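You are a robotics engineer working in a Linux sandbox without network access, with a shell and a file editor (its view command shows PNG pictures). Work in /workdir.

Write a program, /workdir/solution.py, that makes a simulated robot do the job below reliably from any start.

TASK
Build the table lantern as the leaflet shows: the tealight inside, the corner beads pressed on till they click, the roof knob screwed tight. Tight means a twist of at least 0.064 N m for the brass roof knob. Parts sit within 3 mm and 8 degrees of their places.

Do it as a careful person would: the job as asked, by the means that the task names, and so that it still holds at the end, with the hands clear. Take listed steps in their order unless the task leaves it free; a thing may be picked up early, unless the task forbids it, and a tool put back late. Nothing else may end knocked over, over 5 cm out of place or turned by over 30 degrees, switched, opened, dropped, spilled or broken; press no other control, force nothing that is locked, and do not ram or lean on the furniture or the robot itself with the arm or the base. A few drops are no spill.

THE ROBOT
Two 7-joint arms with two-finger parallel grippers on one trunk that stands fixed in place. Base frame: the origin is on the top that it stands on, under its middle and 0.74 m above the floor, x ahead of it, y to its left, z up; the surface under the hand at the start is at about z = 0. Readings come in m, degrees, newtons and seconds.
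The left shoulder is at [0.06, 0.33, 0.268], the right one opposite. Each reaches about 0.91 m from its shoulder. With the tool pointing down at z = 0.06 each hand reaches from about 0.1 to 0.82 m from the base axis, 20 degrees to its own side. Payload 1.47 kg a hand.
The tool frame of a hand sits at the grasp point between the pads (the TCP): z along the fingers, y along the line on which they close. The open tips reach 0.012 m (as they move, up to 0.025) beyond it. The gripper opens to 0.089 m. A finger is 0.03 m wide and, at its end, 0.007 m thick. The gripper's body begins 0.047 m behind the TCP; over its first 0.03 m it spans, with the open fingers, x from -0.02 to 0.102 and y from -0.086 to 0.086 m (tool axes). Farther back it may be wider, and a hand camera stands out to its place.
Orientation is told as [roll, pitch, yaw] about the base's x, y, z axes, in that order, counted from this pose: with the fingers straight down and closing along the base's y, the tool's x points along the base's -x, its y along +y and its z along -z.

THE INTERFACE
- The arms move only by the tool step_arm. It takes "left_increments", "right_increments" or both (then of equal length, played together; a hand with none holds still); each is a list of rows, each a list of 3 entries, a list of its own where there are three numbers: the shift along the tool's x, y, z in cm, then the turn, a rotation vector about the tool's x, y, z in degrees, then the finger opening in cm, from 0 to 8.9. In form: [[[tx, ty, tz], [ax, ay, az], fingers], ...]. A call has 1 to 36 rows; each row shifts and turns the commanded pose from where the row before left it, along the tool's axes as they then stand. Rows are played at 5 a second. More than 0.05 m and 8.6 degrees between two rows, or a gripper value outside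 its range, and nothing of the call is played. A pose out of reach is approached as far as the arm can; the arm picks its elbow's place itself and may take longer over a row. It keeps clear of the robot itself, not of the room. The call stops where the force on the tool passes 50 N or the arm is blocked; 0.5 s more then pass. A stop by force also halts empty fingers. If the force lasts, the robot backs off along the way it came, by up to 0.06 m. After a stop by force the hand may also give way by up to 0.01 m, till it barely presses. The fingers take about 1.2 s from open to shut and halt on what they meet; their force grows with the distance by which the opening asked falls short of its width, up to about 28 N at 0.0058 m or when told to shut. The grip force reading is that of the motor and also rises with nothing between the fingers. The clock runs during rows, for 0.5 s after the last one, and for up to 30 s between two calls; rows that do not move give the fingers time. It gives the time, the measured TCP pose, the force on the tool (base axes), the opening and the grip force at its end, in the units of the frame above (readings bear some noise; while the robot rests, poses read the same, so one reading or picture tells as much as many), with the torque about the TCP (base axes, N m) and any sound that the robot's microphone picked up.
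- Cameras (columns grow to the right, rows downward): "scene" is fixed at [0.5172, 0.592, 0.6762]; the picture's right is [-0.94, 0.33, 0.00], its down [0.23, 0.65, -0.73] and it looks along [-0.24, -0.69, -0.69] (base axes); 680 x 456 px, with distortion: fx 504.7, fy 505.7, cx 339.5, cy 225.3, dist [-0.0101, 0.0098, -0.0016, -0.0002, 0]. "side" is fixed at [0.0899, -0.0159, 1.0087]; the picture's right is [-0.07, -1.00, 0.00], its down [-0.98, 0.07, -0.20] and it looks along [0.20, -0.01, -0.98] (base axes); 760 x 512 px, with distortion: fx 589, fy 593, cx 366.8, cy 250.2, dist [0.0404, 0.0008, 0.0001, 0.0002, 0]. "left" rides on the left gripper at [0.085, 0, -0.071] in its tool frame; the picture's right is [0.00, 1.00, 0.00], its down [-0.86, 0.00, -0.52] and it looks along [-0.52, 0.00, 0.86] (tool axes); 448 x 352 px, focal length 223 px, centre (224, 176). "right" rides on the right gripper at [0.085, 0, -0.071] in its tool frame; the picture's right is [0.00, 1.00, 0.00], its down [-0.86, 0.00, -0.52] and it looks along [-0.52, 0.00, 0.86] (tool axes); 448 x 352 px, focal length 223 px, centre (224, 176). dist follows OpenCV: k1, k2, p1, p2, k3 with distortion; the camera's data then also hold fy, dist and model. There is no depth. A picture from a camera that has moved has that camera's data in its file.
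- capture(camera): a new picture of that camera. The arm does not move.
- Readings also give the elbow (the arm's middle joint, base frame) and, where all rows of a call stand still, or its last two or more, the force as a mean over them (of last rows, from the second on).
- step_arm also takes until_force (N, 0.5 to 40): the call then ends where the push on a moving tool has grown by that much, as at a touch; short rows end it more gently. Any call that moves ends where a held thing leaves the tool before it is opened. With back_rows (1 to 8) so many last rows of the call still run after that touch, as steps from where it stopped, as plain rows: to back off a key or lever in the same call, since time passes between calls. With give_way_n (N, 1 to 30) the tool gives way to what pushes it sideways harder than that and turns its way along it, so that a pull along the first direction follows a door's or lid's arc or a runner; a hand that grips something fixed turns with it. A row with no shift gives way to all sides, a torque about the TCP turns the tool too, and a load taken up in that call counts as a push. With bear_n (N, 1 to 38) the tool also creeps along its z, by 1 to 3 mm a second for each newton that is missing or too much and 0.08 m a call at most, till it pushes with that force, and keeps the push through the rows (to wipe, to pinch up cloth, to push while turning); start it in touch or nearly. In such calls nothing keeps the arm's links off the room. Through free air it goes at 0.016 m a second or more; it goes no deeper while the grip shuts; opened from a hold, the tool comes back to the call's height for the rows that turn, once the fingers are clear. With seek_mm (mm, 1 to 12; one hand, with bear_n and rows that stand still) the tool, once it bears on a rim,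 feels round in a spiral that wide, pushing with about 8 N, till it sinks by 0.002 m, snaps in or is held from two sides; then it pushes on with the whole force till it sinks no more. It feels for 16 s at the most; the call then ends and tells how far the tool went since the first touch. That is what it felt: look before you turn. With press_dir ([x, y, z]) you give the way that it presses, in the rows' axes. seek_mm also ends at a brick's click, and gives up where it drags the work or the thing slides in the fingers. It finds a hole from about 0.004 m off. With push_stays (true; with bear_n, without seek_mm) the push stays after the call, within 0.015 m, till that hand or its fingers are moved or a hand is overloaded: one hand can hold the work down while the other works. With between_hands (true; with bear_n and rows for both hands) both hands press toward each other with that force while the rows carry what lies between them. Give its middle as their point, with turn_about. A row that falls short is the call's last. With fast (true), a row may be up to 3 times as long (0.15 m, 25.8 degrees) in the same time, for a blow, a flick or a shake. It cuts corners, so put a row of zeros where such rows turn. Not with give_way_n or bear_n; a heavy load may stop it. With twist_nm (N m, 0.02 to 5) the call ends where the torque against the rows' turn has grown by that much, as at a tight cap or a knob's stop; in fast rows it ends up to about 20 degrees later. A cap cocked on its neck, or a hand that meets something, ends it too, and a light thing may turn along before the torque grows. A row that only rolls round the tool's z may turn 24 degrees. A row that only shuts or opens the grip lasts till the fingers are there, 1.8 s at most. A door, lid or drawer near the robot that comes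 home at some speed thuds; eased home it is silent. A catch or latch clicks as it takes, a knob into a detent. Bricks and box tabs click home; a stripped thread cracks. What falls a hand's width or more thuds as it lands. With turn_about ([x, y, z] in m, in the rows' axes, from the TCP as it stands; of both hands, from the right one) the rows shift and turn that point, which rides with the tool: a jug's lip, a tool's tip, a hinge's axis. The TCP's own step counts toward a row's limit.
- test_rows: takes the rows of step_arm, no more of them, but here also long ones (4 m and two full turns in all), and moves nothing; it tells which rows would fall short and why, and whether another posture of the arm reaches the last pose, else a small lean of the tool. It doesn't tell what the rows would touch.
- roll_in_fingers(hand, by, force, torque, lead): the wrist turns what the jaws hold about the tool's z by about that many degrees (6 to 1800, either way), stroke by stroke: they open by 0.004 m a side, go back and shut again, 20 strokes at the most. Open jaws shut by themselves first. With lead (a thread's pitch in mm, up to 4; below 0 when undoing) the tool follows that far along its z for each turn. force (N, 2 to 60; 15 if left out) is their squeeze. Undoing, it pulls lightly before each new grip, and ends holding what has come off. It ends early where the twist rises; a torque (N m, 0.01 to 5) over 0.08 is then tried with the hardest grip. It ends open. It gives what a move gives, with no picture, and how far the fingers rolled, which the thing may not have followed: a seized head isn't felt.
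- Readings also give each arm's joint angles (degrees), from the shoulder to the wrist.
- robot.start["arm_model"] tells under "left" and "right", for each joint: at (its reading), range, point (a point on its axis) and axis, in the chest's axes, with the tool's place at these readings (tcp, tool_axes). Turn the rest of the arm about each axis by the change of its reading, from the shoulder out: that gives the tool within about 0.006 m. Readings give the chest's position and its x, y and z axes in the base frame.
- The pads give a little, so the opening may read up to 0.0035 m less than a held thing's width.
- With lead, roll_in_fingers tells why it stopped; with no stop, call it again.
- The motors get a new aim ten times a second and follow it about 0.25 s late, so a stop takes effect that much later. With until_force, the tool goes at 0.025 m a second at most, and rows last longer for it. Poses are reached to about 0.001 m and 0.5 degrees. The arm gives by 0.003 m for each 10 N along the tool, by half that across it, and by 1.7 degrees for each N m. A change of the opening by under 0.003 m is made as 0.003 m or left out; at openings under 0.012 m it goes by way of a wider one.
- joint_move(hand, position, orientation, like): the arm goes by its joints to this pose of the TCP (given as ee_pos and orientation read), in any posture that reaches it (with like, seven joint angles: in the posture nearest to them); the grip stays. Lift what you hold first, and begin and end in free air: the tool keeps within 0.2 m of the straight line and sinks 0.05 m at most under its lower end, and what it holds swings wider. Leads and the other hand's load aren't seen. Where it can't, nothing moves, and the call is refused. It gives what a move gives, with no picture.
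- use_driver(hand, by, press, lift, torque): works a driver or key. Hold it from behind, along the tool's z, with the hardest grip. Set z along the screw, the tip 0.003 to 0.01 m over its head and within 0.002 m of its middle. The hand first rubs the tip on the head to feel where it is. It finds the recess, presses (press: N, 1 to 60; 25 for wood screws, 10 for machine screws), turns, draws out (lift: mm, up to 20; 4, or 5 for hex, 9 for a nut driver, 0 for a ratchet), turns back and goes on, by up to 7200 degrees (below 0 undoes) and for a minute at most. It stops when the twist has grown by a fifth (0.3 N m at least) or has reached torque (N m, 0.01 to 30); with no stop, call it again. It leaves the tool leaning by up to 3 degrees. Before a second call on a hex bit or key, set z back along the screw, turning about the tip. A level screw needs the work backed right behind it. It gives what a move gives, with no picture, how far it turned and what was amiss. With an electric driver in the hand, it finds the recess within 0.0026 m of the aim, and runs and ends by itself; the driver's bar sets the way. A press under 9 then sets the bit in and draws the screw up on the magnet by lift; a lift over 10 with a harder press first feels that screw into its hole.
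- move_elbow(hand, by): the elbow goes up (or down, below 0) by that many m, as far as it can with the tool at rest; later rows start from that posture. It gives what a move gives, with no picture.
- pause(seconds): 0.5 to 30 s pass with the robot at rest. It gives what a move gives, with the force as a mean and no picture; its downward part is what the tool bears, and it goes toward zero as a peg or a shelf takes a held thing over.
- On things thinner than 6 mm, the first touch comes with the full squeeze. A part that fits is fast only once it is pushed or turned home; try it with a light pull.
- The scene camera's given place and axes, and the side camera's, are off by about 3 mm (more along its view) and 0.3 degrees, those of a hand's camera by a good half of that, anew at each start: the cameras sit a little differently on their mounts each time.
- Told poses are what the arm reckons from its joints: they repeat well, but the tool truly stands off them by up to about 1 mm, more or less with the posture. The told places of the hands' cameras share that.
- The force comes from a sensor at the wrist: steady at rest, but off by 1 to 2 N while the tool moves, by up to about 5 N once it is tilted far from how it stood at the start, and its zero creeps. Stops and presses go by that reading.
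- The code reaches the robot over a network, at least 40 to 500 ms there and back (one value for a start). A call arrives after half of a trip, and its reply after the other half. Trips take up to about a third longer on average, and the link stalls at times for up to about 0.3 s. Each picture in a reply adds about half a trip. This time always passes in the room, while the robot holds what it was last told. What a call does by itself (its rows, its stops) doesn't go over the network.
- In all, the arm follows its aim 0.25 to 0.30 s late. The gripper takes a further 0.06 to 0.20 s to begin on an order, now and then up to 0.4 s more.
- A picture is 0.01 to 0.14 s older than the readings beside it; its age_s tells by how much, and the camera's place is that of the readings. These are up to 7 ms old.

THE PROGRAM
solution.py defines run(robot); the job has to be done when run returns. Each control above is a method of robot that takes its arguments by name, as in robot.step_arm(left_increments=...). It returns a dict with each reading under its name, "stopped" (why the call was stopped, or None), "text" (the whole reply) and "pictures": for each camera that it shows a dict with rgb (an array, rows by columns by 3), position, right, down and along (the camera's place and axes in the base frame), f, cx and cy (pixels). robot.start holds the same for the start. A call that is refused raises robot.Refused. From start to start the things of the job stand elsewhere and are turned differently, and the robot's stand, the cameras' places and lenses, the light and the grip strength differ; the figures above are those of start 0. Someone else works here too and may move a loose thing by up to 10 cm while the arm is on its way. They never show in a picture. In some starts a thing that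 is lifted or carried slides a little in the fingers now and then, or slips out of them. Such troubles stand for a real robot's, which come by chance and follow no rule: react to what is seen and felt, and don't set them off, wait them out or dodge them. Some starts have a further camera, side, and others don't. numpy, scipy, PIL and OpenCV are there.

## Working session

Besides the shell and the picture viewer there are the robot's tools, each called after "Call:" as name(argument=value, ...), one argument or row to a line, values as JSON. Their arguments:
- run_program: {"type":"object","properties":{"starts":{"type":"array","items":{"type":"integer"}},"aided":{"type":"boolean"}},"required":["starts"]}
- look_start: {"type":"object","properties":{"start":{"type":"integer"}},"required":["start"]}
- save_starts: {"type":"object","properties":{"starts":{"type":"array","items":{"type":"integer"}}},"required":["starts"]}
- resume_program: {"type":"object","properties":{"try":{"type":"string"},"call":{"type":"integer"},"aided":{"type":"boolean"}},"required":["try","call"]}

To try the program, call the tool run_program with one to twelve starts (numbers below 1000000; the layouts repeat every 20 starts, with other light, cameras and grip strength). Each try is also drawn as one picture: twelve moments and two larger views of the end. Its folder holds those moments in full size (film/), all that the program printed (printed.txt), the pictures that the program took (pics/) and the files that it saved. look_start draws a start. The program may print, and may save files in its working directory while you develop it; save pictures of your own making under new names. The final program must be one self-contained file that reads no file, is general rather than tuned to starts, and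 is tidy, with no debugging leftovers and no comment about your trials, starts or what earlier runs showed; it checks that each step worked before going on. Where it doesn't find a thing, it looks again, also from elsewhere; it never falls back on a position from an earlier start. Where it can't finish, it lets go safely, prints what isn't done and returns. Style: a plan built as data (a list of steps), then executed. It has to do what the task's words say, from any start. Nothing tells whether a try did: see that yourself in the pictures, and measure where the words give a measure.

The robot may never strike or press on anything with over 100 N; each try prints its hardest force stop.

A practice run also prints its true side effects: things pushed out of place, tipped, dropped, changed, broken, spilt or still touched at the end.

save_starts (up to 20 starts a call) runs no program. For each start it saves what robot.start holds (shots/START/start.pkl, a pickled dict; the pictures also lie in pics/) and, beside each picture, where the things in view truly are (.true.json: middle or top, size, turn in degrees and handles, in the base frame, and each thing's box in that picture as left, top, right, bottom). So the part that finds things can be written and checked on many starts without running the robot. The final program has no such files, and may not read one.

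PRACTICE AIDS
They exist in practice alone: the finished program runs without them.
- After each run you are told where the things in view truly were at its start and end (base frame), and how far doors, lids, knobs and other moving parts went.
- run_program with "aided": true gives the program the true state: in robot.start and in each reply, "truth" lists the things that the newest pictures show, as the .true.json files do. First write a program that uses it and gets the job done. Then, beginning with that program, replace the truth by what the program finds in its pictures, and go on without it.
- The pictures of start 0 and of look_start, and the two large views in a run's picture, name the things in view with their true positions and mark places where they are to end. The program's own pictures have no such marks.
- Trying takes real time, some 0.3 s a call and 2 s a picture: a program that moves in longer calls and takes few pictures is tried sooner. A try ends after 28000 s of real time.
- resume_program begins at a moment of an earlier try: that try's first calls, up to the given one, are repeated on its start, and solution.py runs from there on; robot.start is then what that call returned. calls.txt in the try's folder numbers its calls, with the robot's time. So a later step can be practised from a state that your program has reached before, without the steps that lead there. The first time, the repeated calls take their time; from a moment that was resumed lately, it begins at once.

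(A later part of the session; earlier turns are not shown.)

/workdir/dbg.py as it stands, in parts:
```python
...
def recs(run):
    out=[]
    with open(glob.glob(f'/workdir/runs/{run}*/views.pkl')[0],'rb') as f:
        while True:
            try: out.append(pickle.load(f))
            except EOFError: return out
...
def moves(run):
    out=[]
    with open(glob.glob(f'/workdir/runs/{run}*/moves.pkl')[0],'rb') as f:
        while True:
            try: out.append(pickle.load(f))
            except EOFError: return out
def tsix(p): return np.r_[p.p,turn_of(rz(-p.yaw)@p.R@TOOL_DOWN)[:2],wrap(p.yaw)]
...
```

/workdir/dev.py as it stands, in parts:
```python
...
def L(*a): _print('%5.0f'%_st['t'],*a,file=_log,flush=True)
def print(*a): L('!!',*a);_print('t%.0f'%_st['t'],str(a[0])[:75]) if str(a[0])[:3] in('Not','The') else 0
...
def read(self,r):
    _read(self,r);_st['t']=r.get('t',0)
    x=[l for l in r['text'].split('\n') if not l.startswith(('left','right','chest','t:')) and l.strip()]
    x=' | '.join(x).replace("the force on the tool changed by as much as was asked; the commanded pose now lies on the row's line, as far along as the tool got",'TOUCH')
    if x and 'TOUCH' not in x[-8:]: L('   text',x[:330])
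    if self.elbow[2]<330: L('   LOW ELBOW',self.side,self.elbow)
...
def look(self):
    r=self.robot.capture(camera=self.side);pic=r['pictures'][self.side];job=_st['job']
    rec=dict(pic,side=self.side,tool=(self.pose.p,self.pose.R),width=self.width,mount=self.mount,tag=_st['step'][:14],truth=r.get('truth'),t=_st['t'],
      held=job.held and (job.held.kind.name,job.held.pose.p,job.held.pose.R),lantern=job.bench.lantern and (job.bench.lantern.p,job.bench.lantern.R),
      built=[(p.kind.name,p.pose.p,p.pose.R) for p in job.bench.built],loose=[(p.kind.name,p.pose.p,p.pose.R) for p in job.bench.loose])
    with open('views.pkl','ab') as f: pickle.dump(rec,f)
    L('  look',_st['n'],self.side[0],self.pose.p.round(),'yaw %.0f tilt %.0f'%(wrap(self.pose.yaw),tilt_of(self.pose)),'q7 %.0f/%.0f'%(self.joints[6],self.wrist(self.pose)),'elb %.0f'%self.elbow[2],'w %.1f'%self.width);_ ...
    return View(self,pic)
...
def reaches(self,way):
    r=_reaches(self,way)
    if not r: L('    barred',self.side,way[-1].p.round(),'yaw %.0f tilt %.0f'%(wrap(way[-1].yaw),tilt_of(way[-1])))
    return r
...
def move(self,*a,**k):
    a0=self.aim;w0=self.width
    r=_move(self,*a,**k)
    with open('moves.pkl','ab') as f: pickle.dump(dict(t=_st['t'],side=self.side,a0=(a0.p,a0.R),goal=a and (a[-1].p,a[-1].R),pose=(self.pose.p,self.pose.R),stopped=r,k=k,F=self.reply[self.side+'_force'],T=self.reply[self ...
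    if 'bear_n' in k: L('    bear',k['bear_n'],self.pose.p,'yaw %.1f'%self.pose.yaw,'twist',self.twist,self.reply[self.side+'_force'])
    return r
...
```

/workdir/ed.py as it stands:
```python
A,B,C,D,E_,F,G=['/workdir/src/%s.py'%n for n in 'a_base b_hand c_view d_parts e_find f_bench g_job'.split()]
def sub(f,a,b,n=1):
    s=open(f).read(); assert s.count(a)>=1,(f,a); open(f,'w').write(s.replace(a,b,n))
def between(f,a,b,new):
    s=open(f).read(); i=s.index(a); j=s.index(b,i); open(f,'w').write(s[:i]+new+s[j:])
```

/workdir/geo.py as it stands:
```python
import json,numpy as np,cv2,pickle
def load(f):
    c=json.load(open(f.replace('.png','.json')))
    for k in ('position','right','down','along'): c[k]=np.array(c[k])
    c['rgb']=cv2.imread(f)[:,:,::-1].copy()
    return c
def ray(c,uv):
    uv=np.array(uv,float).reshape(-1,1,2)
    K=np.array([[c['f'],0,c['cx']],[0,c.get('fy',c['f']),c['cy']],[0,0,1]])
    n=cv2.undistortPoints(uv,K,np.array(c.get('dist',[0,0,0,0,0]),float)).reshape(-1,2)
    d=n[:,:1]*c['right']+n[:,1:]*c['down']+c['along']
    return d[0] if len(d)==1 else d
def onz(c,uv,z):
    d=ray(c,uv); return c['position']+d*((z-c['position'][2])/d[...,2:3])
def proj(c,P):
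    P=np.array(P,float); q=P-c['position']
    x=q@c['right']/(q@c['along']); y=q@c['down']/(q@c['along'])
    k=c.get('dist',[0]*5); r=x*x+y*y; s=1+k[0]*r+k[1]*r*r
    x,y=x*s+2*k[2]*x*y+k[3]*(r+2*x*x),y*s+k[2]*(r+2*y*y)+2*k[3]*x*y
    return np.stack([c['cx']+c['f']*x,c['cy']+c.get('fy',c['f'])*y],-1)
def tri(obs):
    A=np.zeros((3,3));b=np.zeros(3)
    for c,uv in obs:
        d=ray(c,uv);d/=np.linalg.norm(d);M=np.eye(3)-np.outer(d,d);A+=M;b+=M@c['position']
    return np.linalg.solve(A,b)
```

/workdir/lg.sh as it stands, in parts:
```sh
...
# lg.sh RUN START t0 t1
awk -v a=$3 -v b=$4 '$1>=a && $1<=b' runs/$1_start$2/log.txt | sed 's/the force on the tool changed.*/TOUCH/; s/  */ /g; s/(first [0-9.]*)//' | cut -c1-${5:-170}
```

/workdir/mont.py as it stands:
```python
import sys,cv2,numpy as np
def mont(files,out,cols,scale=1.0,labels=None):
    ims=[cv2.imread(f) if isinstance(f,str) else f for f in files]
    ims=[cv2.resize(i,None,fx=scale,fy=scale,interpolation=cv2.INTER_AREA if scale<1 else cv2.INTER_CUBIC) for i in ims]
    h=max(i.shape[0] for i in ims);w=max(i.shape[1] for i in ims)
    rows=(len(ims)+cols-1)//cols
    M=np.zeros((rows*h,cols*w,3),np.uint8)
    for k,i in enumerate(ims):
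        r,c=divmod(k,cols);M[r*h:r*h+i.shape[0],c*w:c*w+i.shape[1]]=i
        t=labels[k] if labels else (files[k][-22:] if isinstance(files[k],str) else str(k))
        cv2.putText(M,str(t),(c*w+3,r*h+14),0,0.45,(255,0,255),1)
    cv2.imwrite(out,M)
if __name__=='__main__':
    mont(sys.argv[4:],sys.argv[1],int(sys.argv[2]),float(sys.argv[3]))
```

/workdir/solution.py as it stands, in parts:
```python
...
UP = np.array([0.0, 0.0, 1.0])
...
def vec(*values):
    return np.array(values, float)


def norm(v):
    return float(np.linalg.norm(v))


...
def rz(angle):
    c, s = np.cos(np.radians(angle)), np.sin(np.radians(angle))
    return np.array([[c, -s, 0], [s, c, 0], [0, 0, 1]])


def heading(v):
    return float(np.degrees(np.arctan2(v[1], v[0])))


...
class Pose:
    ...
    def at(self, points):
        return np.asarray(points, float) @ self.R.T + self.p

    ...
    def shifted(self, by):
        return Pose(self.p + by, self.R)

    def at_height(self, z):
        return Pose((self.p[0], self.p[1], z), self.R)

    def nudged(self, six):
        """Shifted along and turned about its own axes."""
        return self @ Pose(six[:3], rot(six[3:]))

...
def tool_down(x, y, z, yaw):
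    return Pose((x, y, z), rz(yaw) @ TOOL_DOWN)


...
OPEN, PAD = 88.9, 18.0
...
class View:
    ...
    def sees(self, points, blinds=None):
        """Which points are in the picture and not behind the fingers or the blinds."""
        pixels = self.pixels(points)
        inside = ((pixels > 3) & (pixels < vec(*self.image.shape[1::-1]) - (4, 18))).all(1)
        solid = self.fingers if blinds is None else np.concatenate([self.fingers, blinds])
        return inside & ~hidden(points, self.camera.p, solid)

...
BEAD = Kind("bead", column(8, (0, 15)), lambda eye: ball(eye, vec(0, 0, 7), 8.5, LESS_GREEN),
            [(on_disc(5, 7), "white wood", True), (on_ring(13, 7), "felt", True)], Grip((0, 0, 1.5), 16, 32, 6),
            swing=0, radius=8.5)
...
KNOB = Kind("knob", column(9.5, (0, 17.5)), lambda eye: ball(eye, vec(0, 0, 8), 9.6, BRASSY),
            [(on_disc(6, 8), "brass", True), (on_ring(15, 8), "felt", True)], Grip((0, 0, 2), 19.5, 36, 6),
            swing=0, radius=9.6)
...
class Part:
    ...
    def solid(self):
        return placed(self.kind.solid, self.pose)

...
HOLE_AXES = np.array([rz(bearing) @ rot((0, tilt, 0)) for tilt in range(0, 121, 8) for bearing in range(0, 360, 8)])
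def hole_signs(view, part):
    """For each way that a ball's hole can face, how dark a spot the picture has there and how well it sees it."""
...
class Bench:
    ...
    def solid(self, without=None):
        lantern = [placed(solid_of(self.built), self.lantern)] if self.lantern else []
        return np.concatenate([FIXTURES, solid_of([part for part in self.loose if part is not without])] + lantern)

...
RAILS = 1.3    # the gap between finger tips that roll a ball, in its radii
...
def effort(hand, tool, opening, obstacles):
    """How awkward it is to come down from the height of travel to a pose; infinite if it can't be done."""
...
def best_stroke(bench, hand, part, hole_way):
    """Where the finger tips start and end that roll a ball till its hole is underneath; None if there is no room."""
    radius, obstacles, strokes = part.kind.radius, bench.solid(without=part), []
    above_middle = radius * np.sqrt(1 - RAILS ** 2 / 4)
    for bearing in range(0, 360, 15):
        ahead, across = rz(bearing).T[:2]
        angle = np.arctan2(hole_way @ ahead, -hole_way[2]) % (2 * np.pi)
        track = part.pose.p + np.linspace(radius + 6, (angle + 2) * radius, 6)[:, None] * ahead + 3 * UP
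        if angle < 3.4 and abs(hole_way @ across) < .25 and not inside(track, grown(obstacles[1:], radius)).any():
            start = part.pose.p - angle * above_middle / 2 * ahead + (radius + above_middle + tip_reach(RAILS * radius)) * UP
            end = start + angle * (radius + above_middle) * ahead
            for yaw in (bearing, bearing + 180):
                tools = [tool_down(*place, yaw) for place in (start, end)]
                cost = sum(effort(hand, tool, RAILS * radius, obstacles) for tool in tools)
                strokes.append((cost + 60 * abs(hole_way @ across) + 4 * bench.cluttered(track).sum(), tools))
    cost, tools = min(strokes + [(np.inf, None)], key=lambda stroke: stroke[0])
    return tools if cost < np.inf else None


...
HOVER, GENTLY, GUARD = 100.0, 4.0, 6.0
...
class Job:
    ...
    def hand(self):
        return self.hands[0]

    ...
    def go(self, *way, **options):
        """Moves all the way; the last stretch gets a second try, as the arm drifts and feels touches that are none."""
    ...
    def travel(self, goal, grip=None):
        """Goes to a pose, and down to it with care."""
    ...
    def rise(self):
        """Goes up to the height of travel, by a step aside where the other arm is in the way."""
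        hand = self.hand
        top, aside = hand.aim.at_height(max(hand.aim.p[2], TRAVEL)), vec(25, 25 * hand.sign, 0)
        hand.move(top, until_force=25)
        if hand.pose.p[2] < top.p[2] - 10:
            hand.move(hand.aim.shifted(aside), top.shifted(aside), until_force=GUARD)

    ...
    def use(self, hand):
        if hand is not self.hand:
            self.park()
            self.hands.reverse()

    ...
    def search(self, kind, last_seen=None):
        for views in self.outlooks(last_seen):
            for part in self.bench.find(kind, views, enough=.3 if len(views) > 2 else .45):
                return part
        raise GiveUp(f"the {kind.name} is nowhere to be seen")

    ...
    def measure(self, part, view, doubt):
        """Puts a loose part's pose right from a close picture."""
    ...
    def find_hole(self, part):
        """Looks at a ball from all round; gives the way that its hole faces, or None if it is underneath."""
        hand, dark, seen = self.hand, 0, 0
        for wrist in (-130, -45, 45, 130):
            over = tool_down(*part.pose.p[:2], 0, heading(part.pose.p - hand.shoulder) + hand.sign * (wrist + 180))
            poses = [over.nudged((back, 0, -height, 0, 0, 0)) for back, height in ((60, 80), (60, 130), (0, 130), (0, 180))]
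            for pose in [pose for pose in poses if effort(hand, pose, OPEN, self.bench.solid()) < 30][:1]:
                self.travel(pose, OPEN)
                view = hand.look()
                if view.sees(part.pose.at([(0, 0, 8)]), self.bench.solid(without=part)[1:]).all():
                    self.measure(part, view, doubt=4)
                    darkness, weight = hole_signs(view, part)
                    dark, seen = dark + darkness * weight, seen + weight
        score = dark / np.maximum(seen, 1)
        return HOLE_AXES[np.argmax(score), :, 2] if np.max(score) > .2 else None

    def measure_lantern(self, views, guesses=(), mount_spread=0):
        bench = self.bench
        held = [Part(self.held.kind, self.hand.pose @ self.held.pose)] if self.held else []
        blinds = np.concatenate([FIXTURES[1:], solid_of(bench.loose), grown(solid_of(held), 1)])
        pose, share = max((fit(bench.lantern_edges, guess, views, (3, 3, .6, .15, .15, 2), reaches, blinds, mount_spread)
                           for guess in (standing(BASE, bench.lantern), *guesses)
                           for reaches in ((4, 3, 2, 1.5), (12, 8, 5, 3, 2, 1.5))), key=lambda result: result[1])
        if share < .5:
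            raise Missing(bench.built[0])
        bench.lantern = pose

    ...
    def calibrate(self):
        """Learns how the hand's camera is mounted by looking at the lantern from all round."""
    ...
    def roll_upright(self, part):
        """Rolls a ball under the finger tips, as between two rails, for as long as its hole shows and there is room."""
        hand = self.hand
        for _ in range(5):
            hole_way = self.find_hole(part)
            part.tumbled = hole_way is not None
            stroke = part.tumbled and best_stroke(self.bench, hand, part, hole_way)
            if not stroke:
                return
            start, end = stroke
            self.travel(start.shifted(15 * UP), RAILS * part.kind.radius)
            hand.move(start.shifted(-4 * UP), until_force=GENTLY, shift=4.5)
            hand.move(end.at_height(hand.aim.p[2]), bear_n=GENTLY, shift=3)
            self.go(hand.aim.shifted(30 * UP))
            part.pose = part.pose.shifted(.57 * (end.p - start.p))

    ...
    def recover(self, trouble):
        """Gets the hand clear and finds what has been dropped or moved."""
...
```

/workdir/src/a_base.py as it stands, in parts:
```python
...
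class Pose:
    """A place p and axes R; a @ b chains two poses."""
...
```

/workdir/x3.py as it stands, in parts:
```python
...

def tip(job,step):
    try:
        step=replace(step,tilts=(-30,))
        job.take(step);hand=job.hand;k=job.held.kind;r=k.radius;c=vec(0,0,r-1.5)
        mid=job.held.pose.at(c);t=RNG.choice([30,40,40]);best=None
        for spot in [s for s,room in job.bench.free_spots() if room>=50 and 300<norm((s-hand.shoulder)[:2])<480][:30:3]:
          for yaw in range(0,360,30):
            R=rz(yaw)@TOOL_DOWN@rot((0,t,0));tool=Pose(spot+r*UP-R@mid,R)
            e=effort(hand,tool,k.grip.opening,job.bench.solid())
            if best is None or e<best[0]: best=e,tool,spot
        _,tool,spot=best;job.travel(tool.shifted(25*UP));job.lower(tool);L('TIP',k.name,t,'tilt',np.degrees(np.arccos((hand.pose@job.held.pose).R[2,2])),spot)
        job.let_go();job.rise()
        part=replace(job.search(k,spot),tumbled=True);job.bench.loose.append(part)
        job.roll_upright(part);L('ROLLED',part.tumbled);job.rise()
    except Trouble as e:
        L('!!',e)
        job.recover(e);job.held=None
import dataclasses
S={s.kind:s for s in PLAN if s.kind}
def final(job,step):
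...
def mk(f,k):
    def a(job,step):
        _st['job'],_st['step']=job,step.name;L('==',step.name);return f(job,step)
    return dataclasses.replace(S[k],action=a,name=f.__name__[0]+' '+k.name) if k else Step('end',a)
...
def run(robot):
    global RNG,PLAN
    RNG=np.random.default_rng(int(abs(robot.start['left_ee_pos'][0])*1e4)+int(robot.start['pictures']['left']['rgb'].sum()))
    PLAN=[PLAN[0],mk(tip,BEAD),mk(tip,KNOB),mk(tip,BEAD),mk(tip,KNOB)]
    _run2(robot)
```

Call:
run_program(
  starts=[1,2,6,7,9,10],
)

```text
start 1: the program ran to its end; ended at 392 s after 167 calls; force stops 0; side effects: none; picture: runs/030_start1/film.png
truly, at the start (base frame, m): lantern base middle [0.331, 0.036, 0.066], turned -100.0 degrees; brass tealight dish middle [0.316, -0.155, 0.007], turned 72.0 degrees; tealight middle [0.089, -0.012, 0.009], turned 70.0 degrees; grooved post middle [0.475, 0.262, 0.062], turned 89.0 degrees; grooved post middle [0.474, 0.208, 0.062], turned 179.0 degrees; grooved post middle [0.473, 0.154, 0.062], turned 89.0 degrees; grooved post middle [0.473, 0.1, 0.062], turned 179.0 degrees; red window panel middle [0.494, -0.157, 0.052], turned -90.0 degrees; yellow window panel middle [0.414, -0.273, 0.052], turned -90.0 degrees; green window panel middle [0.494, -0.273, 0.052], turned -90.0 degrees; blue window panel middle [0.414, -0.157, 0.052], turned -90.0 degrees; square frame middle [0.296, 0.237, 0.019], turned -83.0 degrees; copper roof middle [0.255, -0.255, 0.029], turned 9.0 degrees; white corner bead middle [0.403, 0.203, 0.008], turned 38.0 degrees; white corner bead middle [0.272, -0.074, 0.008], turned -171.0 degrees; white corner bead middle [0.346, -0.097, 0.008], turned 172.0 degrees
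truly, at the end (base frame, m): lantern base middle [0.346, 0.043, 0.066], turned -105.0 degrees; brass tealight dish middle [0.316, -0.155, 0.007], turned 72.0 degrees; tealight middle [0.089, -0.012, 0.009], turned 70.0 degrees; grooved post middle [0.475, 0.262, 0.062], turned 89.0 degrees; grooved post middle [0.474, 0.208, 0.062], turned 179.0 degrees; grooved post middle [0.473, 0.154, 0.062], turned 89.0 degrees; grooved post middle [0.473, 0.1, 0.062], turned 179.0 degrees; red window panel middle [0.494, -0.157, 0.052], turned -90.0 degrees; yellow window panel middle [0.414, -0.273, 0.052], turned -90.0 degrees; green window panel middle [0.494, -0.273, 0.052], turned -90.0 degrees; blue window panel middle [0.414, -0.157, 0.052], turned -90.0 degrees; square frame middle [0.296, 0.237, 0.019], turned -83.0 degrees; copper roof middle [0.255, -0.255, 0.029], turned 9.0 degrees; white corner bead middle [0.403, 0.203, 0.008], turned 38.0 degrees; white corner bead middle [0.091, 0.093, 0.008], turned 67.0 degrees; white corner bead middle [0.187, -0.048, 0.008], turned -60.0 degrees
t392 The lantern is built.

start 2: the program ran to its end; ended at 646 s after 257 calls; force stops 0; side effects: none; picture: runs/030_start2/film.png
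truly, at the start (base frame, m): lantern base middle [0.344, -0.007, 0.066], turned -6.0 degrees; brass tealight dish middle [0.105, -0.195, 0.007], turned 109.0 degrees; tealight middle [0.337, -0.367, 0.009], turned -35.0 degrees; grooved post middle [0.479, 0.246, 0.062], turned 86.0 degrees; grooved post middle [0.475, 0.192, 0.062], turned 176.0 degrees; grooved post middle [0.472, 0.138, 0.062], turned 86.0 degrees; grooved post middle [0.468, 0.084, 0.062], turned 176.0 degrees; red window panel middle [0.494, -0.157, 0.052], turned -90.0 degrees; yellow window panel middle [0.414, -0.273, 0.052], turned -90.0 degrees; green window panel middle [0.494, -0.273, 0.052], turned -90.0 degrees; blue window panel middle [0.414, -0.157, 0.052], turned -90.0 degrees; square frame middle [0.207, 0.2, 0.019], turned -67.0 degrees; copper roof middle [0.629, -0.289, 0.029], turned -92.0 degrees; white corner bead middle [0.569, 0.34, 0.008], turned -61.0 degrees; white corner bead middle [0.481, -0.056, 0.008], turned -101.0 degrees; white corner bead middle [0.242, -0.131, 0.008], turned -113.0 degrees
truly, at the end (base frame, m): lantern base middle [0.344, -0.007, 0.066], turned -6.0 degrees; brass tealight dish middle [0.105, -0.195, 0.007], turned 109.0 degrees; tealight middle [0.337, -0.367, 0.009], turned -35.0 degrees; grooved post middle [0.479, 0.246, 0.062], turned 86.0 degrees; grooved post middle [0.475, 0.192, 0.062], turned 176.0 degrees; grooved post middle [0.472, 0.138, 0.062], turned 86.0 degrees; grooved post middle [0.468, 0.084, 0.062], turned 176.0 degrees; red window panel middle [0.494, -0.157, 0.052], turned -90.0 degrees; yellow window panel middle [0.414, -0.273, 0.052], turned -90.0 degrees; green window panel middle [0.494, -0.273, 0.052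], turned -90.0 degrees; blue window panel middle [0.416, -0.158, 0.052], turned -90.0 degrees; square frame middle [0.207, 0.2, 0.019], turned -67.0 degrees; copper roof middle [0.629, -0.289, 0.029], turned -92.0 degrees; white corner bead middle [0.569, 0.34, 0.008], turned -61.0 degrees; white corner bead middle [0.481, -0.056, 0.008], turned -101.0 degrees; white corner bead middle [0.338, -0.091, 0.008], turned -140.0 degrees
t646 The lantern is built.

start 6: the program ran to its end; ended at 376 s after 158 calls; force stops 0; side effects: lantern knob is still touched; picture: runs/030_start6/film.png
truly, at the start (base frame, m): lantern base middle [0.347, 0.01, 0.066], turned -90.0 degrees; brass tealight dish middle [0.289, -0.122, 0.007], turned 71.0 degrees; tealight middle [0.499, 0.001, 0.009], turned -69.0 degrees; grooved post middle [0.476, 0.275, 0.062], turned 89.0 degrees; grooved post middle [0.475, 0.221, 0.062], turned 179.0 degrees; grooved post middle [0.475, 0.167, 0.062], turned 89.0 degrees; grooved post middle [0.474, 0.113, 0.062], turned 179.0 degrees; red window panel middle [0.494, -0.157, 0.052], turned -90.0 degrees; yellow window panel middle [0.414, -0.273, 0.052], turned -90.0 degrees; green window panel middle [0.494, -0.273, 0.052], turned -90.0 degrees; blue window panel middle [0.414, -0.157, 0.052], turned -90.0 degrees; square frame middle [0.194, 0.196, 0.019], turned -123.0 degrees; copper roof middle [0.222, -0.327, 0.029], turned -44.0 degrees; white corner bead middle [0.367, -0.119, 0.008], turned 101.0 degrees; white corner bead middle [0.447, -0.061, 0.008], turned 6.0 degrees; white corner bead middle [0.147, -0.053, 0.008], turned -157.0 degrees
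truly, at the end (base frame, m): lantern base middle [0.356, 0.011, 0.066], turned -97.0 degrees; brass tealight dish middle [0.289, -0.122, 0.007], turned 71.0 degrees; tealight middle [0.499, 0.001, 0.009], turned -69.0 degrees; grooved post middle [0.476, 0.275, 0.062], turned 89.0 degrees; grooved post middle [0.475, 0.221, 0.062], turned 179.0 degrees; grooved post middle [0.475, 0.167, 0.062], turned 89.0 degrees; grooved post middle [0.474, 0.113, 0.062], turned 179.0 degrees; red window panel middle [0.494, -0.153, 0.052], turned -90.0 degrees; yellow window panel middle [0.424, -0.267, 0.052], turned -90.0 degrees; green window panel middle [0.495, -0.269, 0.052], turned -90.0 degrees; blue window panel middle [0.414, -0.153, 0.052], turned -90.0 degrees; square frame middle [0.194, 0.196, 0.019], turned -123.0 degrees; copper roof middle [0.222, -0.327, 0.029], turned -44.0 degrees; white corner bead middle [0.367, -0.119, 0.008], turned 101.0 degrees; white corner bead middle [0.447, -0.061, 0.008], turned 6.0 degrees; white corner bead middle [0.266, 0.004, 0.008], turned 57.0 degrees
t376 The lantern is built.

start 7: the program ran to its end; ended at 327 s after 189 calls; force stops 0; side effects: none; picture: runs/030_start7/film.png
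truly, at the start (base frame, m): lantern base middle [0.35, 0.041, 0.066], turned -92.0 degrees; brass tealight dish middle [0.322, -0.075, 0.007], turned 163.0 degrees; tealight middle [0.221, -0.043, 0.009], turned -161.0 degrees; grooved post middle [0.445, 0.323, 0.062], turned 95.0 degrees; grooved post middle [0.451, 0.27, 0.062], turned -175.0 degrees; grooved post middle [0.456, 0.216, 0.062], turned 95.0 degrees; grooved post middle [0.461, 0.162, 0.062], turned -175.0 degrees; red window panel middle [0.494, -0.157, 0.052], turned -90.0 degrees; yellow window panel middle [0.414, -0.273, 0.052], turned -90.0 degrees; green window panel middle [0.494, -0.273, 0.052], turned -90.0 degrees; blue window panel middle [0.414, -0.157, 0.052], turned -90.0 degrees; square frame middle [0.319, 0.216, 0.019], turned -86.0 degrees; copper roof middle [0.292, -0.311, 0.029], turned -114.0 degrees; white corner bead middle [0.173, 0.143, 0.008], turned -147.0 degrees; white corner bead middle [0.502, 0.025, 0.008], turned 17.0 degrees; white corner bead middle [0.459, -0.017, 0.008], turned -37.0 degrees
truly, at the end (base frame, m): lantern base middle [0.352, 0.041, 0.066], turned -93.0 degrees; brass tealight dish middle [0.322, -0.075, 0.007], turned 163.0 degrees; tealight middle [0.221, -0.043, 0.009], turned -161.0 degrees; grooved post middle [0.445, 0.323, 0.062], turned 95.0 degrees; grooved post middle [0.451, 0.27, 0.062], turned -175.0 degrees; grooved post middle [0.456, 0.216, 0.062], turned 95.0 degrees; grooved post middle [0.461, 0.162, 0.062], turned -175.0 degrees; red window panel middle [0.494, -0.157, 0.052], turned -90.0 degrees; yellow window panel middle [0.414, -0.273, 0.052], turned -90.0 degrees; green window panel middle [0.494, -0.273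, 0.052], turned -90.0 degrees; blue window panel middle [0.414, -0.157, 0.052], turned -90.0 degrees; square frame middle [0.319, 0.216, 0.019], turned -86.0 degrees; copper roof middle [0.292, -0.311, 0.029], turned -114.0 degrees; white corner bead middle [0.173, 0.143, 0.008], turned -147.0 degrees; white corner bead middle [0.502, 0.025, 0.008], turned 17.0 degrees; white corner bead middle [0.459, -0.017, 0.008], turned -37.0 degrees
t316 Not done: t knob

start 9: the program crashed; ended at 341 s after 143 calls; force stops 0; side effects: lantern knob is still touched; picture: runs/030_start9/film.png
truly, at the start (base frame, m): lantern base middle [0.232, -0.019, 0.066], turned 80.0 degrees; brass tealight dish middle [0.183, -0.314, 0.007], turned -14.0 degrees; tealight middle [0.091, -0.157, 0.009], turned 148.0 degrees; grooved post middle [0.384, 0.232, 0.062], turned 96.0 degrees; grooved post middle [0.39, 0.178, 0.062], turned -174.0 degrees; grooved post middle [0.395, 0.125, 0.062], turned 96.0 degrees; grooved post middle [0.401, 0.071, 0.062], turned -174.0 degrees; red window panel middle [0.45, -0.232, 0.052], turned -91.0 degrees; yellow window panel middle [0.367, -0.346, 0.052], turned -91.0 degrees; green window panel middle [0.447, -0.348, 0.052], turned -91.0 degrees; blue window panel middle [0.37, -0.23, 0.052], turned -91.0 degrees; square frame middle [0.206, 0.178, 0.019], turned -60.0 degrees; copper roof middle [0.247, -0.43, 0.029], turned 56.0 degrees; white corner bead middle [0.247, -0.144, 0.008], turned -67.0 degrees; white corner bead middle [0.551, -0.318, 0.008], turned 173.0 degrees; white corner bead middle [0.28, -0.199, 0.008], turned -102.0 degrees
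truly, at the end (base frame, m): lantern base middle [0.232, -0.019, 0.066], turned 80.0 degrees; brass tealight dish middle [0.183, -0.314, 0.007], turned -14.0 degrees; tealight middle [0.091, -0.157, 0.009], turned 148.0 degrees; grooved post middle [0.384, 0.232, 0.062], turned 96.0 degrees; grooved post middle [0.39, 0.178, 0.062], turned -174.0 degrees; grooved post middle [0.395, 0.125, 0.062], turned 96.0 degrees; grooved post middle [0.401, 0.071, 0.062], turned -174.0 degrees; red window panel middle [0.45, -0.232, 0.052], turned -91.0 degrees; yellow window panel middle [0.367, -0.346, 0.052], turned -91.0 degrees; green window panel middle [0.447, -0.348, 0.052], turned -91.0 degrees; blue window panel middle [0.37, -0.23, 0.052], turned -91.0 degrees; square frame middle [0.206, 0.178, 0.019], turned -60.0 degrees; copper roof middle [0.247, -0.43, 0.029], turned 56.0 degrees; white corner bead middle [0.247, -0.144, 0.008], turned -67.0 degrees; white corner bead middle [0.551, -0.318, 0.008], turned 173.0 degrees; white corner bead middle [0.369, -0.096, 0.008], turned -111.0 degrees
CRASH TypeError('cannot unpack non-iterable NoneType object') (1664, 'tip')

start 10: the program ran to its end; ended at 759 s after 275 calls; force stops 1, the hardest at 50 N; side effects: none; picture: runs/030_start10/film.png
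truly, at the start (base frame, m): lantern base middle [0.343, -0.02, 0.066], turned -89.0 degrees; brass tealight dish middle [0.336, -0.163, 0.007], turned -169.0 degrees; tealight middle [0.141, -0.084, 0.009], turned 52.0 degrees; grooved post middle [0.465, 0.299, 0.062], turned 98.0 degrees; grooved post middle [0.472, 0.245, 0.062], turned -172.0 degrees; grooved post middle [0.479, 0.192, 0.062], turned 98.0 degrees; grooved post middle [0.486, 0.138, 0.062], turned -172.0 degrees; red window panel middle [0.487, -0.174, 0.052], turned -89.0 degrees; yellow window panel middle [0.408, -0.291, 0.052], turned -89.0 degrees; green window panel middle [0.488, -0.29, 0.052], turned -89.0 degrees; blue window panel middle [0.407, -0.175, 0.052], turned -89.0 degrees; square frame middle [0.256, 0.218, 0.019], turned -59.0 degrees; copper roof middle [0.201, -0.263, 0.029], turned 168.0 degrees; white corner bead middle [0.469, -0.033, 0.008], turned 52.0 degrees; white corner bead middle [0.232, -0.108, 0.008], turned 0.0 degrees; white corner bead middle [0.55, -0.282, 0.008], turned 72.0 degrees
truly, at the end (base frame, m): lantern base middle [0.343, -0.02, 0.066], turned -89.0 degrees; brass tealight dish middle [0.336, -0.163, 0.007], turned -169.0 degrees; tealight middle [0.141, -0.084, 0.009], turned 52.0 degrees; grooved post middle [0.465, 0.299, 0.062], turned 98.0 degrees; grooved post middle [0.472, 0.245, 0.062], turned -172.0 degrees; grooved post middle [0.479, 0.192, 0.062], turned 98.0 degrees; grooved post middle [0.486, 0.138, 0.062], turned -172.0 degrees; red window panel middle [0.487, -0.174, 0.052], turned -89.0 degrees; yellow window panel middle [0.408, -0.291, 0.052], turned -89.0 degrees; green window panel middle [0.488, -0.29, 0.052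], turned -89.0 degrees; blue window panel middle [0.407, -0.175, 0.052], turned -89.0 degrees; square frame middle [0.256, 0.218, 0.019], turned -59.0 degrees; copper roof middle [0.201, -0.263, 0.029], turned 168.0 degrees; white corner bead middle [0.469, -0.033, 0.008], turned 52.0 degrees; white corner bead middle [0.154, 0.037, 0.008], turned 27.0 degrees; white corner bead middle [0.55, -0.282, 0.008], turned 72.0 degrees
t758 The lantern is built.
```

```bash
cd /workdir && for d in runs/030*; do echo "### ${d:9}"; grep -E "TIP|hole|ROLLED|!!|bear|thud" $d/log.txt | sed 's/the force on the tool changed.*/TOUCH/; s/  */ /g; s/twist.*//' | cut -c1-100 | head -26; done
```

```text
### start1
 128 !! stopped in row 1 (right hand): TOUCH
 144 text heard: thud
 156 !! the knob is not where it was
 267 TIP bead 40 tilt 70.00098574143617 [180. -40. 0.]
 316 hole bead [87.05 71.22] tilt 148 az 8
 335 bear 4.0 [113.4 87.3 40.6] yaw -150.0 
 350 hole bead [106.37 82.38] FAIL
 350 !! the bead is not where it was
 390 hole knob [ 179.85 -127.36] FAIL
 390 !! the arm fell short
 392 !! The lantern is built.
### start10
 128 TIP bead 30 tilt 59.900000101539156 [160. 20. 0.]
 203 hole bead [163.24 23.28] tilt 100 az -176
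 221 bear 4.0 [145.6 23.6 37.5] yaw -179.9 
 275 hole bead [150.77 24.47] None
 275 ROLLED False
 324 TIP knob 40 tilt 70.10024591956163 [200. 80. 0.]
 397 hole knob [223.74 89.95] tilt 156 az 16
 417 bear 4.0 [255.6 109.5 40.5] yaw -149.8 
 432 hole knob [246.54 103.12] FAIL
 432 !! the knob is not where it was
 491 TIP bead 30 tilt 60.1 [160. 20. 0.]
 566 hole bead [170.45 27.72] tilt 140 az 152
 585 bear 4.0 [146.4 43.1 38.1] yaw -209.8 
 641 hole bead [153.82 37.52] None
 641 ROLLED False
 702 hole knob [225.99 73.6 ] tilt 140 az -120
 722 bear 4.0 [210.4 48.5 43.2] yaw -120.3 
 738 hole knob [214.23 53.22] FAIL
 738 !! the knob is not where it was
 758 !! The lantern is built.
### start2
 129 TIP bead 40 tilt 69.89992442505525 [160. 0. 0.]
 206 hole bead [175.32 2.22] tilt 156 az 160
 225 bear 4.0 [148. 18.7 38.3] yaw -210.2 
 280 hole bead [159.23 17.05] None
 280 ROLLED False
 331 !! stopped in row 1 (right hand): TOUCH
 345 text heard: thud
 361 !! the bead has left the fingers
 489 TIP knob 40 tilt 69.70099152046484 [ 200. -120. 0.]
 564 hole knob [ 189.94 -121.74] tilt 156 az 0
 584 bear 4.0 [ 227. -121.8 39.9] yaw -179.9 
 637 hole knob [ 217.75 -120.31] None
 637 ROLLED False
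 646 !! The lantern is built.
### start6
 120 TIP bead 40 tilt 70.00032202881785 [160. 40. 0.]
 158 hole bead [171.63 61.15] FAIL
 158 !! the arm fell short
 199 TIP knob 30 tilt 60.000226724603976 [ 360. -360. 0.]
 272 hole knob [ 370.41 -360.16] None
 272 ROLLED False
 319 !! stopped in row 1 (right hand): TOUCH
 335 text heard: thud
 367 !! stopped in row 1 (right hand): TOUCH
 376 !! The lantern is built.
### start7
 118 TIP bead 30 tilt 60.10007521907889 [160. 60. 0.]
 159 hole bead [166.45 57.02] FAIL
 159 !! the arm fell short
 195 !! stopped in row 1 (right hand): TOUCH
 206 text heard: thud
 218 hole bead [166.48 56.97] FAIL
 218 !! the arm fell short
 283 !! the knob is out of reach
 316 !! t knob: moving the lantern does not bring it within reach
 316 !! Not done: t knob
### start9
 123 TIP bead 40 tilt 69.90006173592302 [ 380. -100. 0.]
 198 hole bead [380.21 -95.32] tilt 100 az -176
 216 bear 4.0 [360.8 -95.9 37.7] yaw -180.3 
 269 hole bead [368.82 -96.47] None
 269 ROLLED False
 _,tool,spot=best;job.travel(tool.shifted(25*UP));job.lower(tool);L('TIP',k.name,t,'tilt',np.degrees
```

```bash
cd /workdir && cat >> dbg.py <<'E'
def sm(run,t0,t1):
    for m in moves(run):
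        if t0<=m['t']<=t1: print('%.0f'%m['t'],m['side'][0],'goal',tsix(Pose(*m['goal'])).round(0).astype(int) if m['goal'] else None,'got',tsix(Pose(*m['pose'])).round(0).astype(int),*[f'{k[:5]}={v}' for k,v in m['k'].items() if v is not None],'STOP' if m['stopped'] else '','F',m['F'],'w %.0f'%m['w'],'q7 %.0f'%m['q'][6])
E
python - <<'E'
from dbg import *
sm('030_start1',108,160);print();sm('030_start6',140,159);print();sm('030_start7',150,160)
for m in moves('030_start10'):
    if m['stopped'] and 'changed by' not in m['stopped']: print(m['t'],m['stopped'][:200]);sm('030_start10',m['t']-9,m['t']+1)
E
grep -h "would\|out of reach, app" runs/030_start[167]/log.txt | cut -c1-200 | head -5
```

```text
110 r goal None got [ 226 -106   31    0  -30  -30] grip=0  F [0.4, 0.0, 0.5] w 16 q7 -35
112 r goal [ 226 -105   56    0  -30  -30] got [ 226 -106   57    0  -30  -30] until=20  F [0.1, -0.1, 0.3] w 16 q7 -38
114 r goal [ 226 -106  260    0  -30  -30] got [ 226 -106  260    0  -30  -30]  F [0.7, -0.5, 0.3] w 16 q7 -55
117 r goal [178  20 260   0  30   0] got [178  21 261   0  30   0]  F [1.0, -0.4, -0.3] w 16 q7 -106
126 r goal [178  20  50   0  30   0] got [178  20  49   0  30   0] until=6.0  F [0.8, -0.5, -0.2] w 16 q7 -114
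128 r goal [178  20  13   0  30   0] got [178  20  29   0  30   0] until=4.0 shift=4.5 STOP F [0.9, -0.4, 0.8] w 16 q7 -114
130 r goal None got [178  20  29   0  30   0] grip=32  F [1.0, -0.3, -0.1] w 32 q7 -114
132 r goal [178  20  74   0  30   0] got [179  20  74   0  30   0] until=6.0  F [1.0, -0.4, 0.3] w 32 q7 -114
140 r goal [178  20 260   0  30   0] got [179  20 261   0  30   0] until=25  F [1.1, -0.3, -0.3] w 32 q7 -107
141 r goal [179  20 260   0  30   0] got [179  20 261   0  30   0]  F [1.1, -0.3, -0.4] w 32 q7 -107
144 r goal [160  20 308   0   0 -46] got [160  20 308   0   0 -46] grip=88.9  F [0.1, -0.5, 0.0] w 88 q7 -48
144 r goal [160  20 308   0   0 -46] got [160  20 308   0   0 -46] grip=88.9  F [0.5, -0.6, -0.1] w 88 q7 -48
146 r goal [160  20 308   0   0 -46] got [160  20 308   0   0 -46]  F [0.4, -0.6, -0.1] w 88 q7 -48
150 r goal [ 160   20  308    0    0 -166] got [ 161   20  308    0    0 -166] grip=88.9  F [0.2, -0.4, 0.4] w 88 q7 64
151 r goal [ 160   20  308    0    0 -166] got [ 161   20  308    0    0 -166] grip=88.9  F [0.2, -0.3, 0.3] w 88 q7 64
152 r goal [ 160   20  308    0    0 -166] got [ 161   20  308    0    0 -166]  F [0.2, -0.4, 0.3] w 88 q7 64
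158 r goal [163  22 260   0   0  24] got [162  22 259   0   0  24] grip=88.9  F [0.5, 0.1, -0.1] w 88 q7 -112

141 r goal [ 160   40  308    0    0 -165] got [ 160   40  308    0    0 -165] grip=88.9  F [-0.4, -0.1, 0.1] w 89 q7 65
142 r goal [ 160   40  308    0    0 -165] got [ 160   40  308    0    0 -165]  F [-0.5, -0.1, 0.1] w 89 q7 65
147 r goal [172  60 260   0   0  24] got [172  60 260   0   0  24] grip=88.9  F [-0.3, -0.3, 0.0] w 89 q7 -118
153 r goal [172  60 130   0   0  24] got [172  60 130   0   0  24] grip=88.9 until=6.0  F [-0.5, -0.3, 0.0] w 89 q7 -125
155 r goal [172  60 260   0   0  24] got [171  60 261   0   0  24]  F [-0.4, -0.3, -0.4] w 89 q7 -118
158 r goal [142 114 260   0   0 -61] got [149 103 260   0   0 -43] grip=88.9  F [-0.3, -0.3, -0.2] w 89 q7 -54
158 r goal [142 114 260   0   0 -61] got [149 103 260   0   0 -43] grip=88.9  F [-0.3, -0.3, -0.2] w 89 q7 -54

153 r goal [165  57 130   0   0  25] got [166  57 130   0   0  25] grip=88.9 until=6.0  F [0.7, 0.1, 0.5] w 88 q7 -124
154 r goal [165  57 260   0   0  25] got [165  57 260   0   0  25]  F [0.2, 0.2, 0.2] w 88 q7 -117
157 r goal [137 109 260   0   0 -60] got [137 110 259   0   0 -60] grip=88.9  F [0.7, 0.3, 0.1] w 88 q7 -37
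158 r goal [137 109  80   0   0 -60] got [137 109 256   0   0 -60] grip=88.9 until=6.0  F [0.2, 0.2, 0.4] w 88 q7 -37
159 r goal [137 109  80   0   0 -60] got [137 109 256   0   0 -60] grip=88.9 until=6.0  F [0.0, 0.1, 0.4] w 88 q7 -37
160 r goal None got [137 109 256   0   0 -60] grip=88.9  F [0.2, 0.1, 0.4] w 88 q7 -37
221.1 stopped in row 9 (right hand): the force on the tool passed its limit at 50 N (the readings are from after the stop); the commanded pose is now the measured one
216 r goal [ 169   23   55    0    0 -180] got [169  24  55   0   0 180] grip=11.05 until=6.0  F [0.0, -0.3, -0.3] w 11 q7 73
218 r goal [ 169   23   36    0    0 -180] got [169  23  38   0   0 180] until=4.0 shift=4.5 STOP F [0.0, -1.1, 0.7] w 11 q7 71
221 r goal [ 143   23   38    0    0 -180] got [ 146   24   38    0    0 -180] bear_=4.0 shift=3 STOP F [-0.2, -0.5, -0.4] w 11 q7 74
222 r goal [ 146   23   68    0    0 -180] got [ 146   24   68    0    0 -180]  F [0.1, -0.6, -0.1] w 11 q7 77
```

```bash
cd /workdir && sed -i 's#/workdir/runs/{run}\*/views.pkl#/workdir/runs/{run}/views.pkl#; s#/workdir/runs/{run}\*/moves.pkl#/workdir/runs/{run}/moves.pkl#' dbg.py && python - <<'E'
from dbg import *
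sm('030_start1',112,131);sm('030_start2',318,333)
from ed import *
between(G,"        hand, dark, seen = self.hand, 0, 0","    def measure_lantern",'''        hand, places, dark, seen = self.hand, [], 0, 0
        for wrist in (-130, -45, 45, 130):
            over = tool_down(*part.pose.p[:2], 0, heading(part.pose.p - hand.shoulder) + hand.sign * (wrist + 180))
            poses = (over.nudged((back, 0, -height, 0, 0, 0)) for back, height in ((60, 90), (60, 130), (0, 130), (0, 180)))
            pose = next((pose for pose in poses if effort(hand, pose, OPEN, self.bench.solid()) < 60 and self.reaches(pose)), None)
            if pose:
                self.travel(pose, OPEN)
                view = hand.look()
                if view.sees(part.pose.at([(0, 0, 8)]), self.bench.solid(without=part)[1:]).all():
                    self.measure(part, view, doubt=4)
                    darkness, weight = hole_signs(view, part)
                    places, dark, seen = places + [part.pose.p], dark + darkness * weight, seen + weight
        part.pose = Pose(np.mean(places or [part.pose.p], 0))
        score = dark / np.maximum(seen, 1)
        return HOLE_AXES[np.argmax(score), :, 2] if np.max(score) > .2 else None

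''')
sub(G,'''            hand.move(end.at_height(hand.aim.p[2]), bear_n=GENTLY, shift=3)
''','''            start = hand.pose.shifted(-1.3 * UP)
            hand.move(start, end.at_height(start.p[2]), until_force=15, shift=4)
''')
sub(F,"abs(hole_way @ across) < .25","abs(hole_way @ across) < .16")
sub(F,"cost + 60 * abs(hole_way @ across)","cost + 150 * abs(hole_way @ across)")
s=open('x3.py').read()
s='''
def tip(job,step):
    bench=job.bench
    try:
        opts=[(norm((p.pose.p-h.shoulder)[:2]-0)+300*(p.pose.p[0]<200)+RNG.random()*200,h,p,st) for p in bench.loose if p.kind is step.kind for h in job.hands if (st:=best_stroke(bench,h,p,rz(RNG.random()*360)@vec(.3,0,.95)))]
        if not opts: return
        _,hand,part,(start,end)=min(opts,key=lambda o:o[0]);job.use(hand);job.calibrate()
        if not job.reaches(start): return
        if not part.tumbled:
            job.travel(start.shifted(100*UP),OPEN);p0=part.pose.p;job.measure(part,hand.look(),doubt=4);start,end=(q.shifted(part.pose.p-p0) for q in (start,end))
            job.travel(start.shifted(15*UP),RAILS*part.kind.radius);hand.move(start.shifted(-4*UP),until_force=GENTLY,shift=4.5)
            a=hand.pose.shifted(-.5*UP);hand.move(a,Pose(a.p+(end.p-start.p)*RNG.uniform(.55,.9),a.R),until_force=20,shift=4);job.go(hand.aim.shifted(30*UP));job.rise()
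            L('TIP',part.kind.name)
            bench.loose.remove(part);part=replace(job.search(part.kind,part.pose.p),tumbled=True);bench.loose.append(part)
        job.roll_upright(part);L('ROLLED',part.tumbled);job.rise()
    except Trouble as e:
        L('!!',e)
        job.recover(e)
'''+s[s.index('import dataclasses'):].replace("mk(tip,KNOB)]","mk(tip,KNOB),mk(tip,BEAD)]")
open('x3.py','w').write(s)
s=open('dev.py').read()
s=s.replace("    if 'bear_n' in k: L(","    if k.get('shift')==4: L('    stroke',a0.p[2].round(1),self.pose.p,'STOP' if r else '',self.reply[self.side+'_force'])\n    if 'bear_n' in k: L(")
open('dev.py','w').write(s)
E
cat src/[a-g]_*.py dev.py x3.py > solution.py && python -c "exec(open('solution.py').read().replace(\"open('log.txt','w')\",'None'))"
```

```text
119 r goal [181  80 260   0  40   0] got [181  80 260   0  40   0]  F [-0.3, 0.2, 0.1] w 16 q7 -116
127 r goal [181  80  47   0  40   0] got [180  80  88   0  40   0] until=6.0 STOP F [-0.5, -0.2, 0.2] w 16 q7 -110
128 r goal [181  80  47   0  40   0] got [180  81  80   0  40   0] until=6.0 STOP F [-0.4, 0.3, 0.1] w 16 q7 -110
320 r goal [ 341 -180  260    0   40    0] got [ 340 -180  260    0   40    0]  F [0.3, 1.1, 0.6] w 20 q7 -156
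330 r goal [ 341 -180   48    0   40    0] got [ 340 -181   52    0   40    0] until=6.0 STOP F [0.7, 0.5, 1.1] w 20 q7 -145
331 r goal [ 341 -180   48    0   40    0] got [ 341 -180   51    0   40    0] until=6.0 STOP F [0.9, 1.0, 3.4] w 20 q7 -144
```

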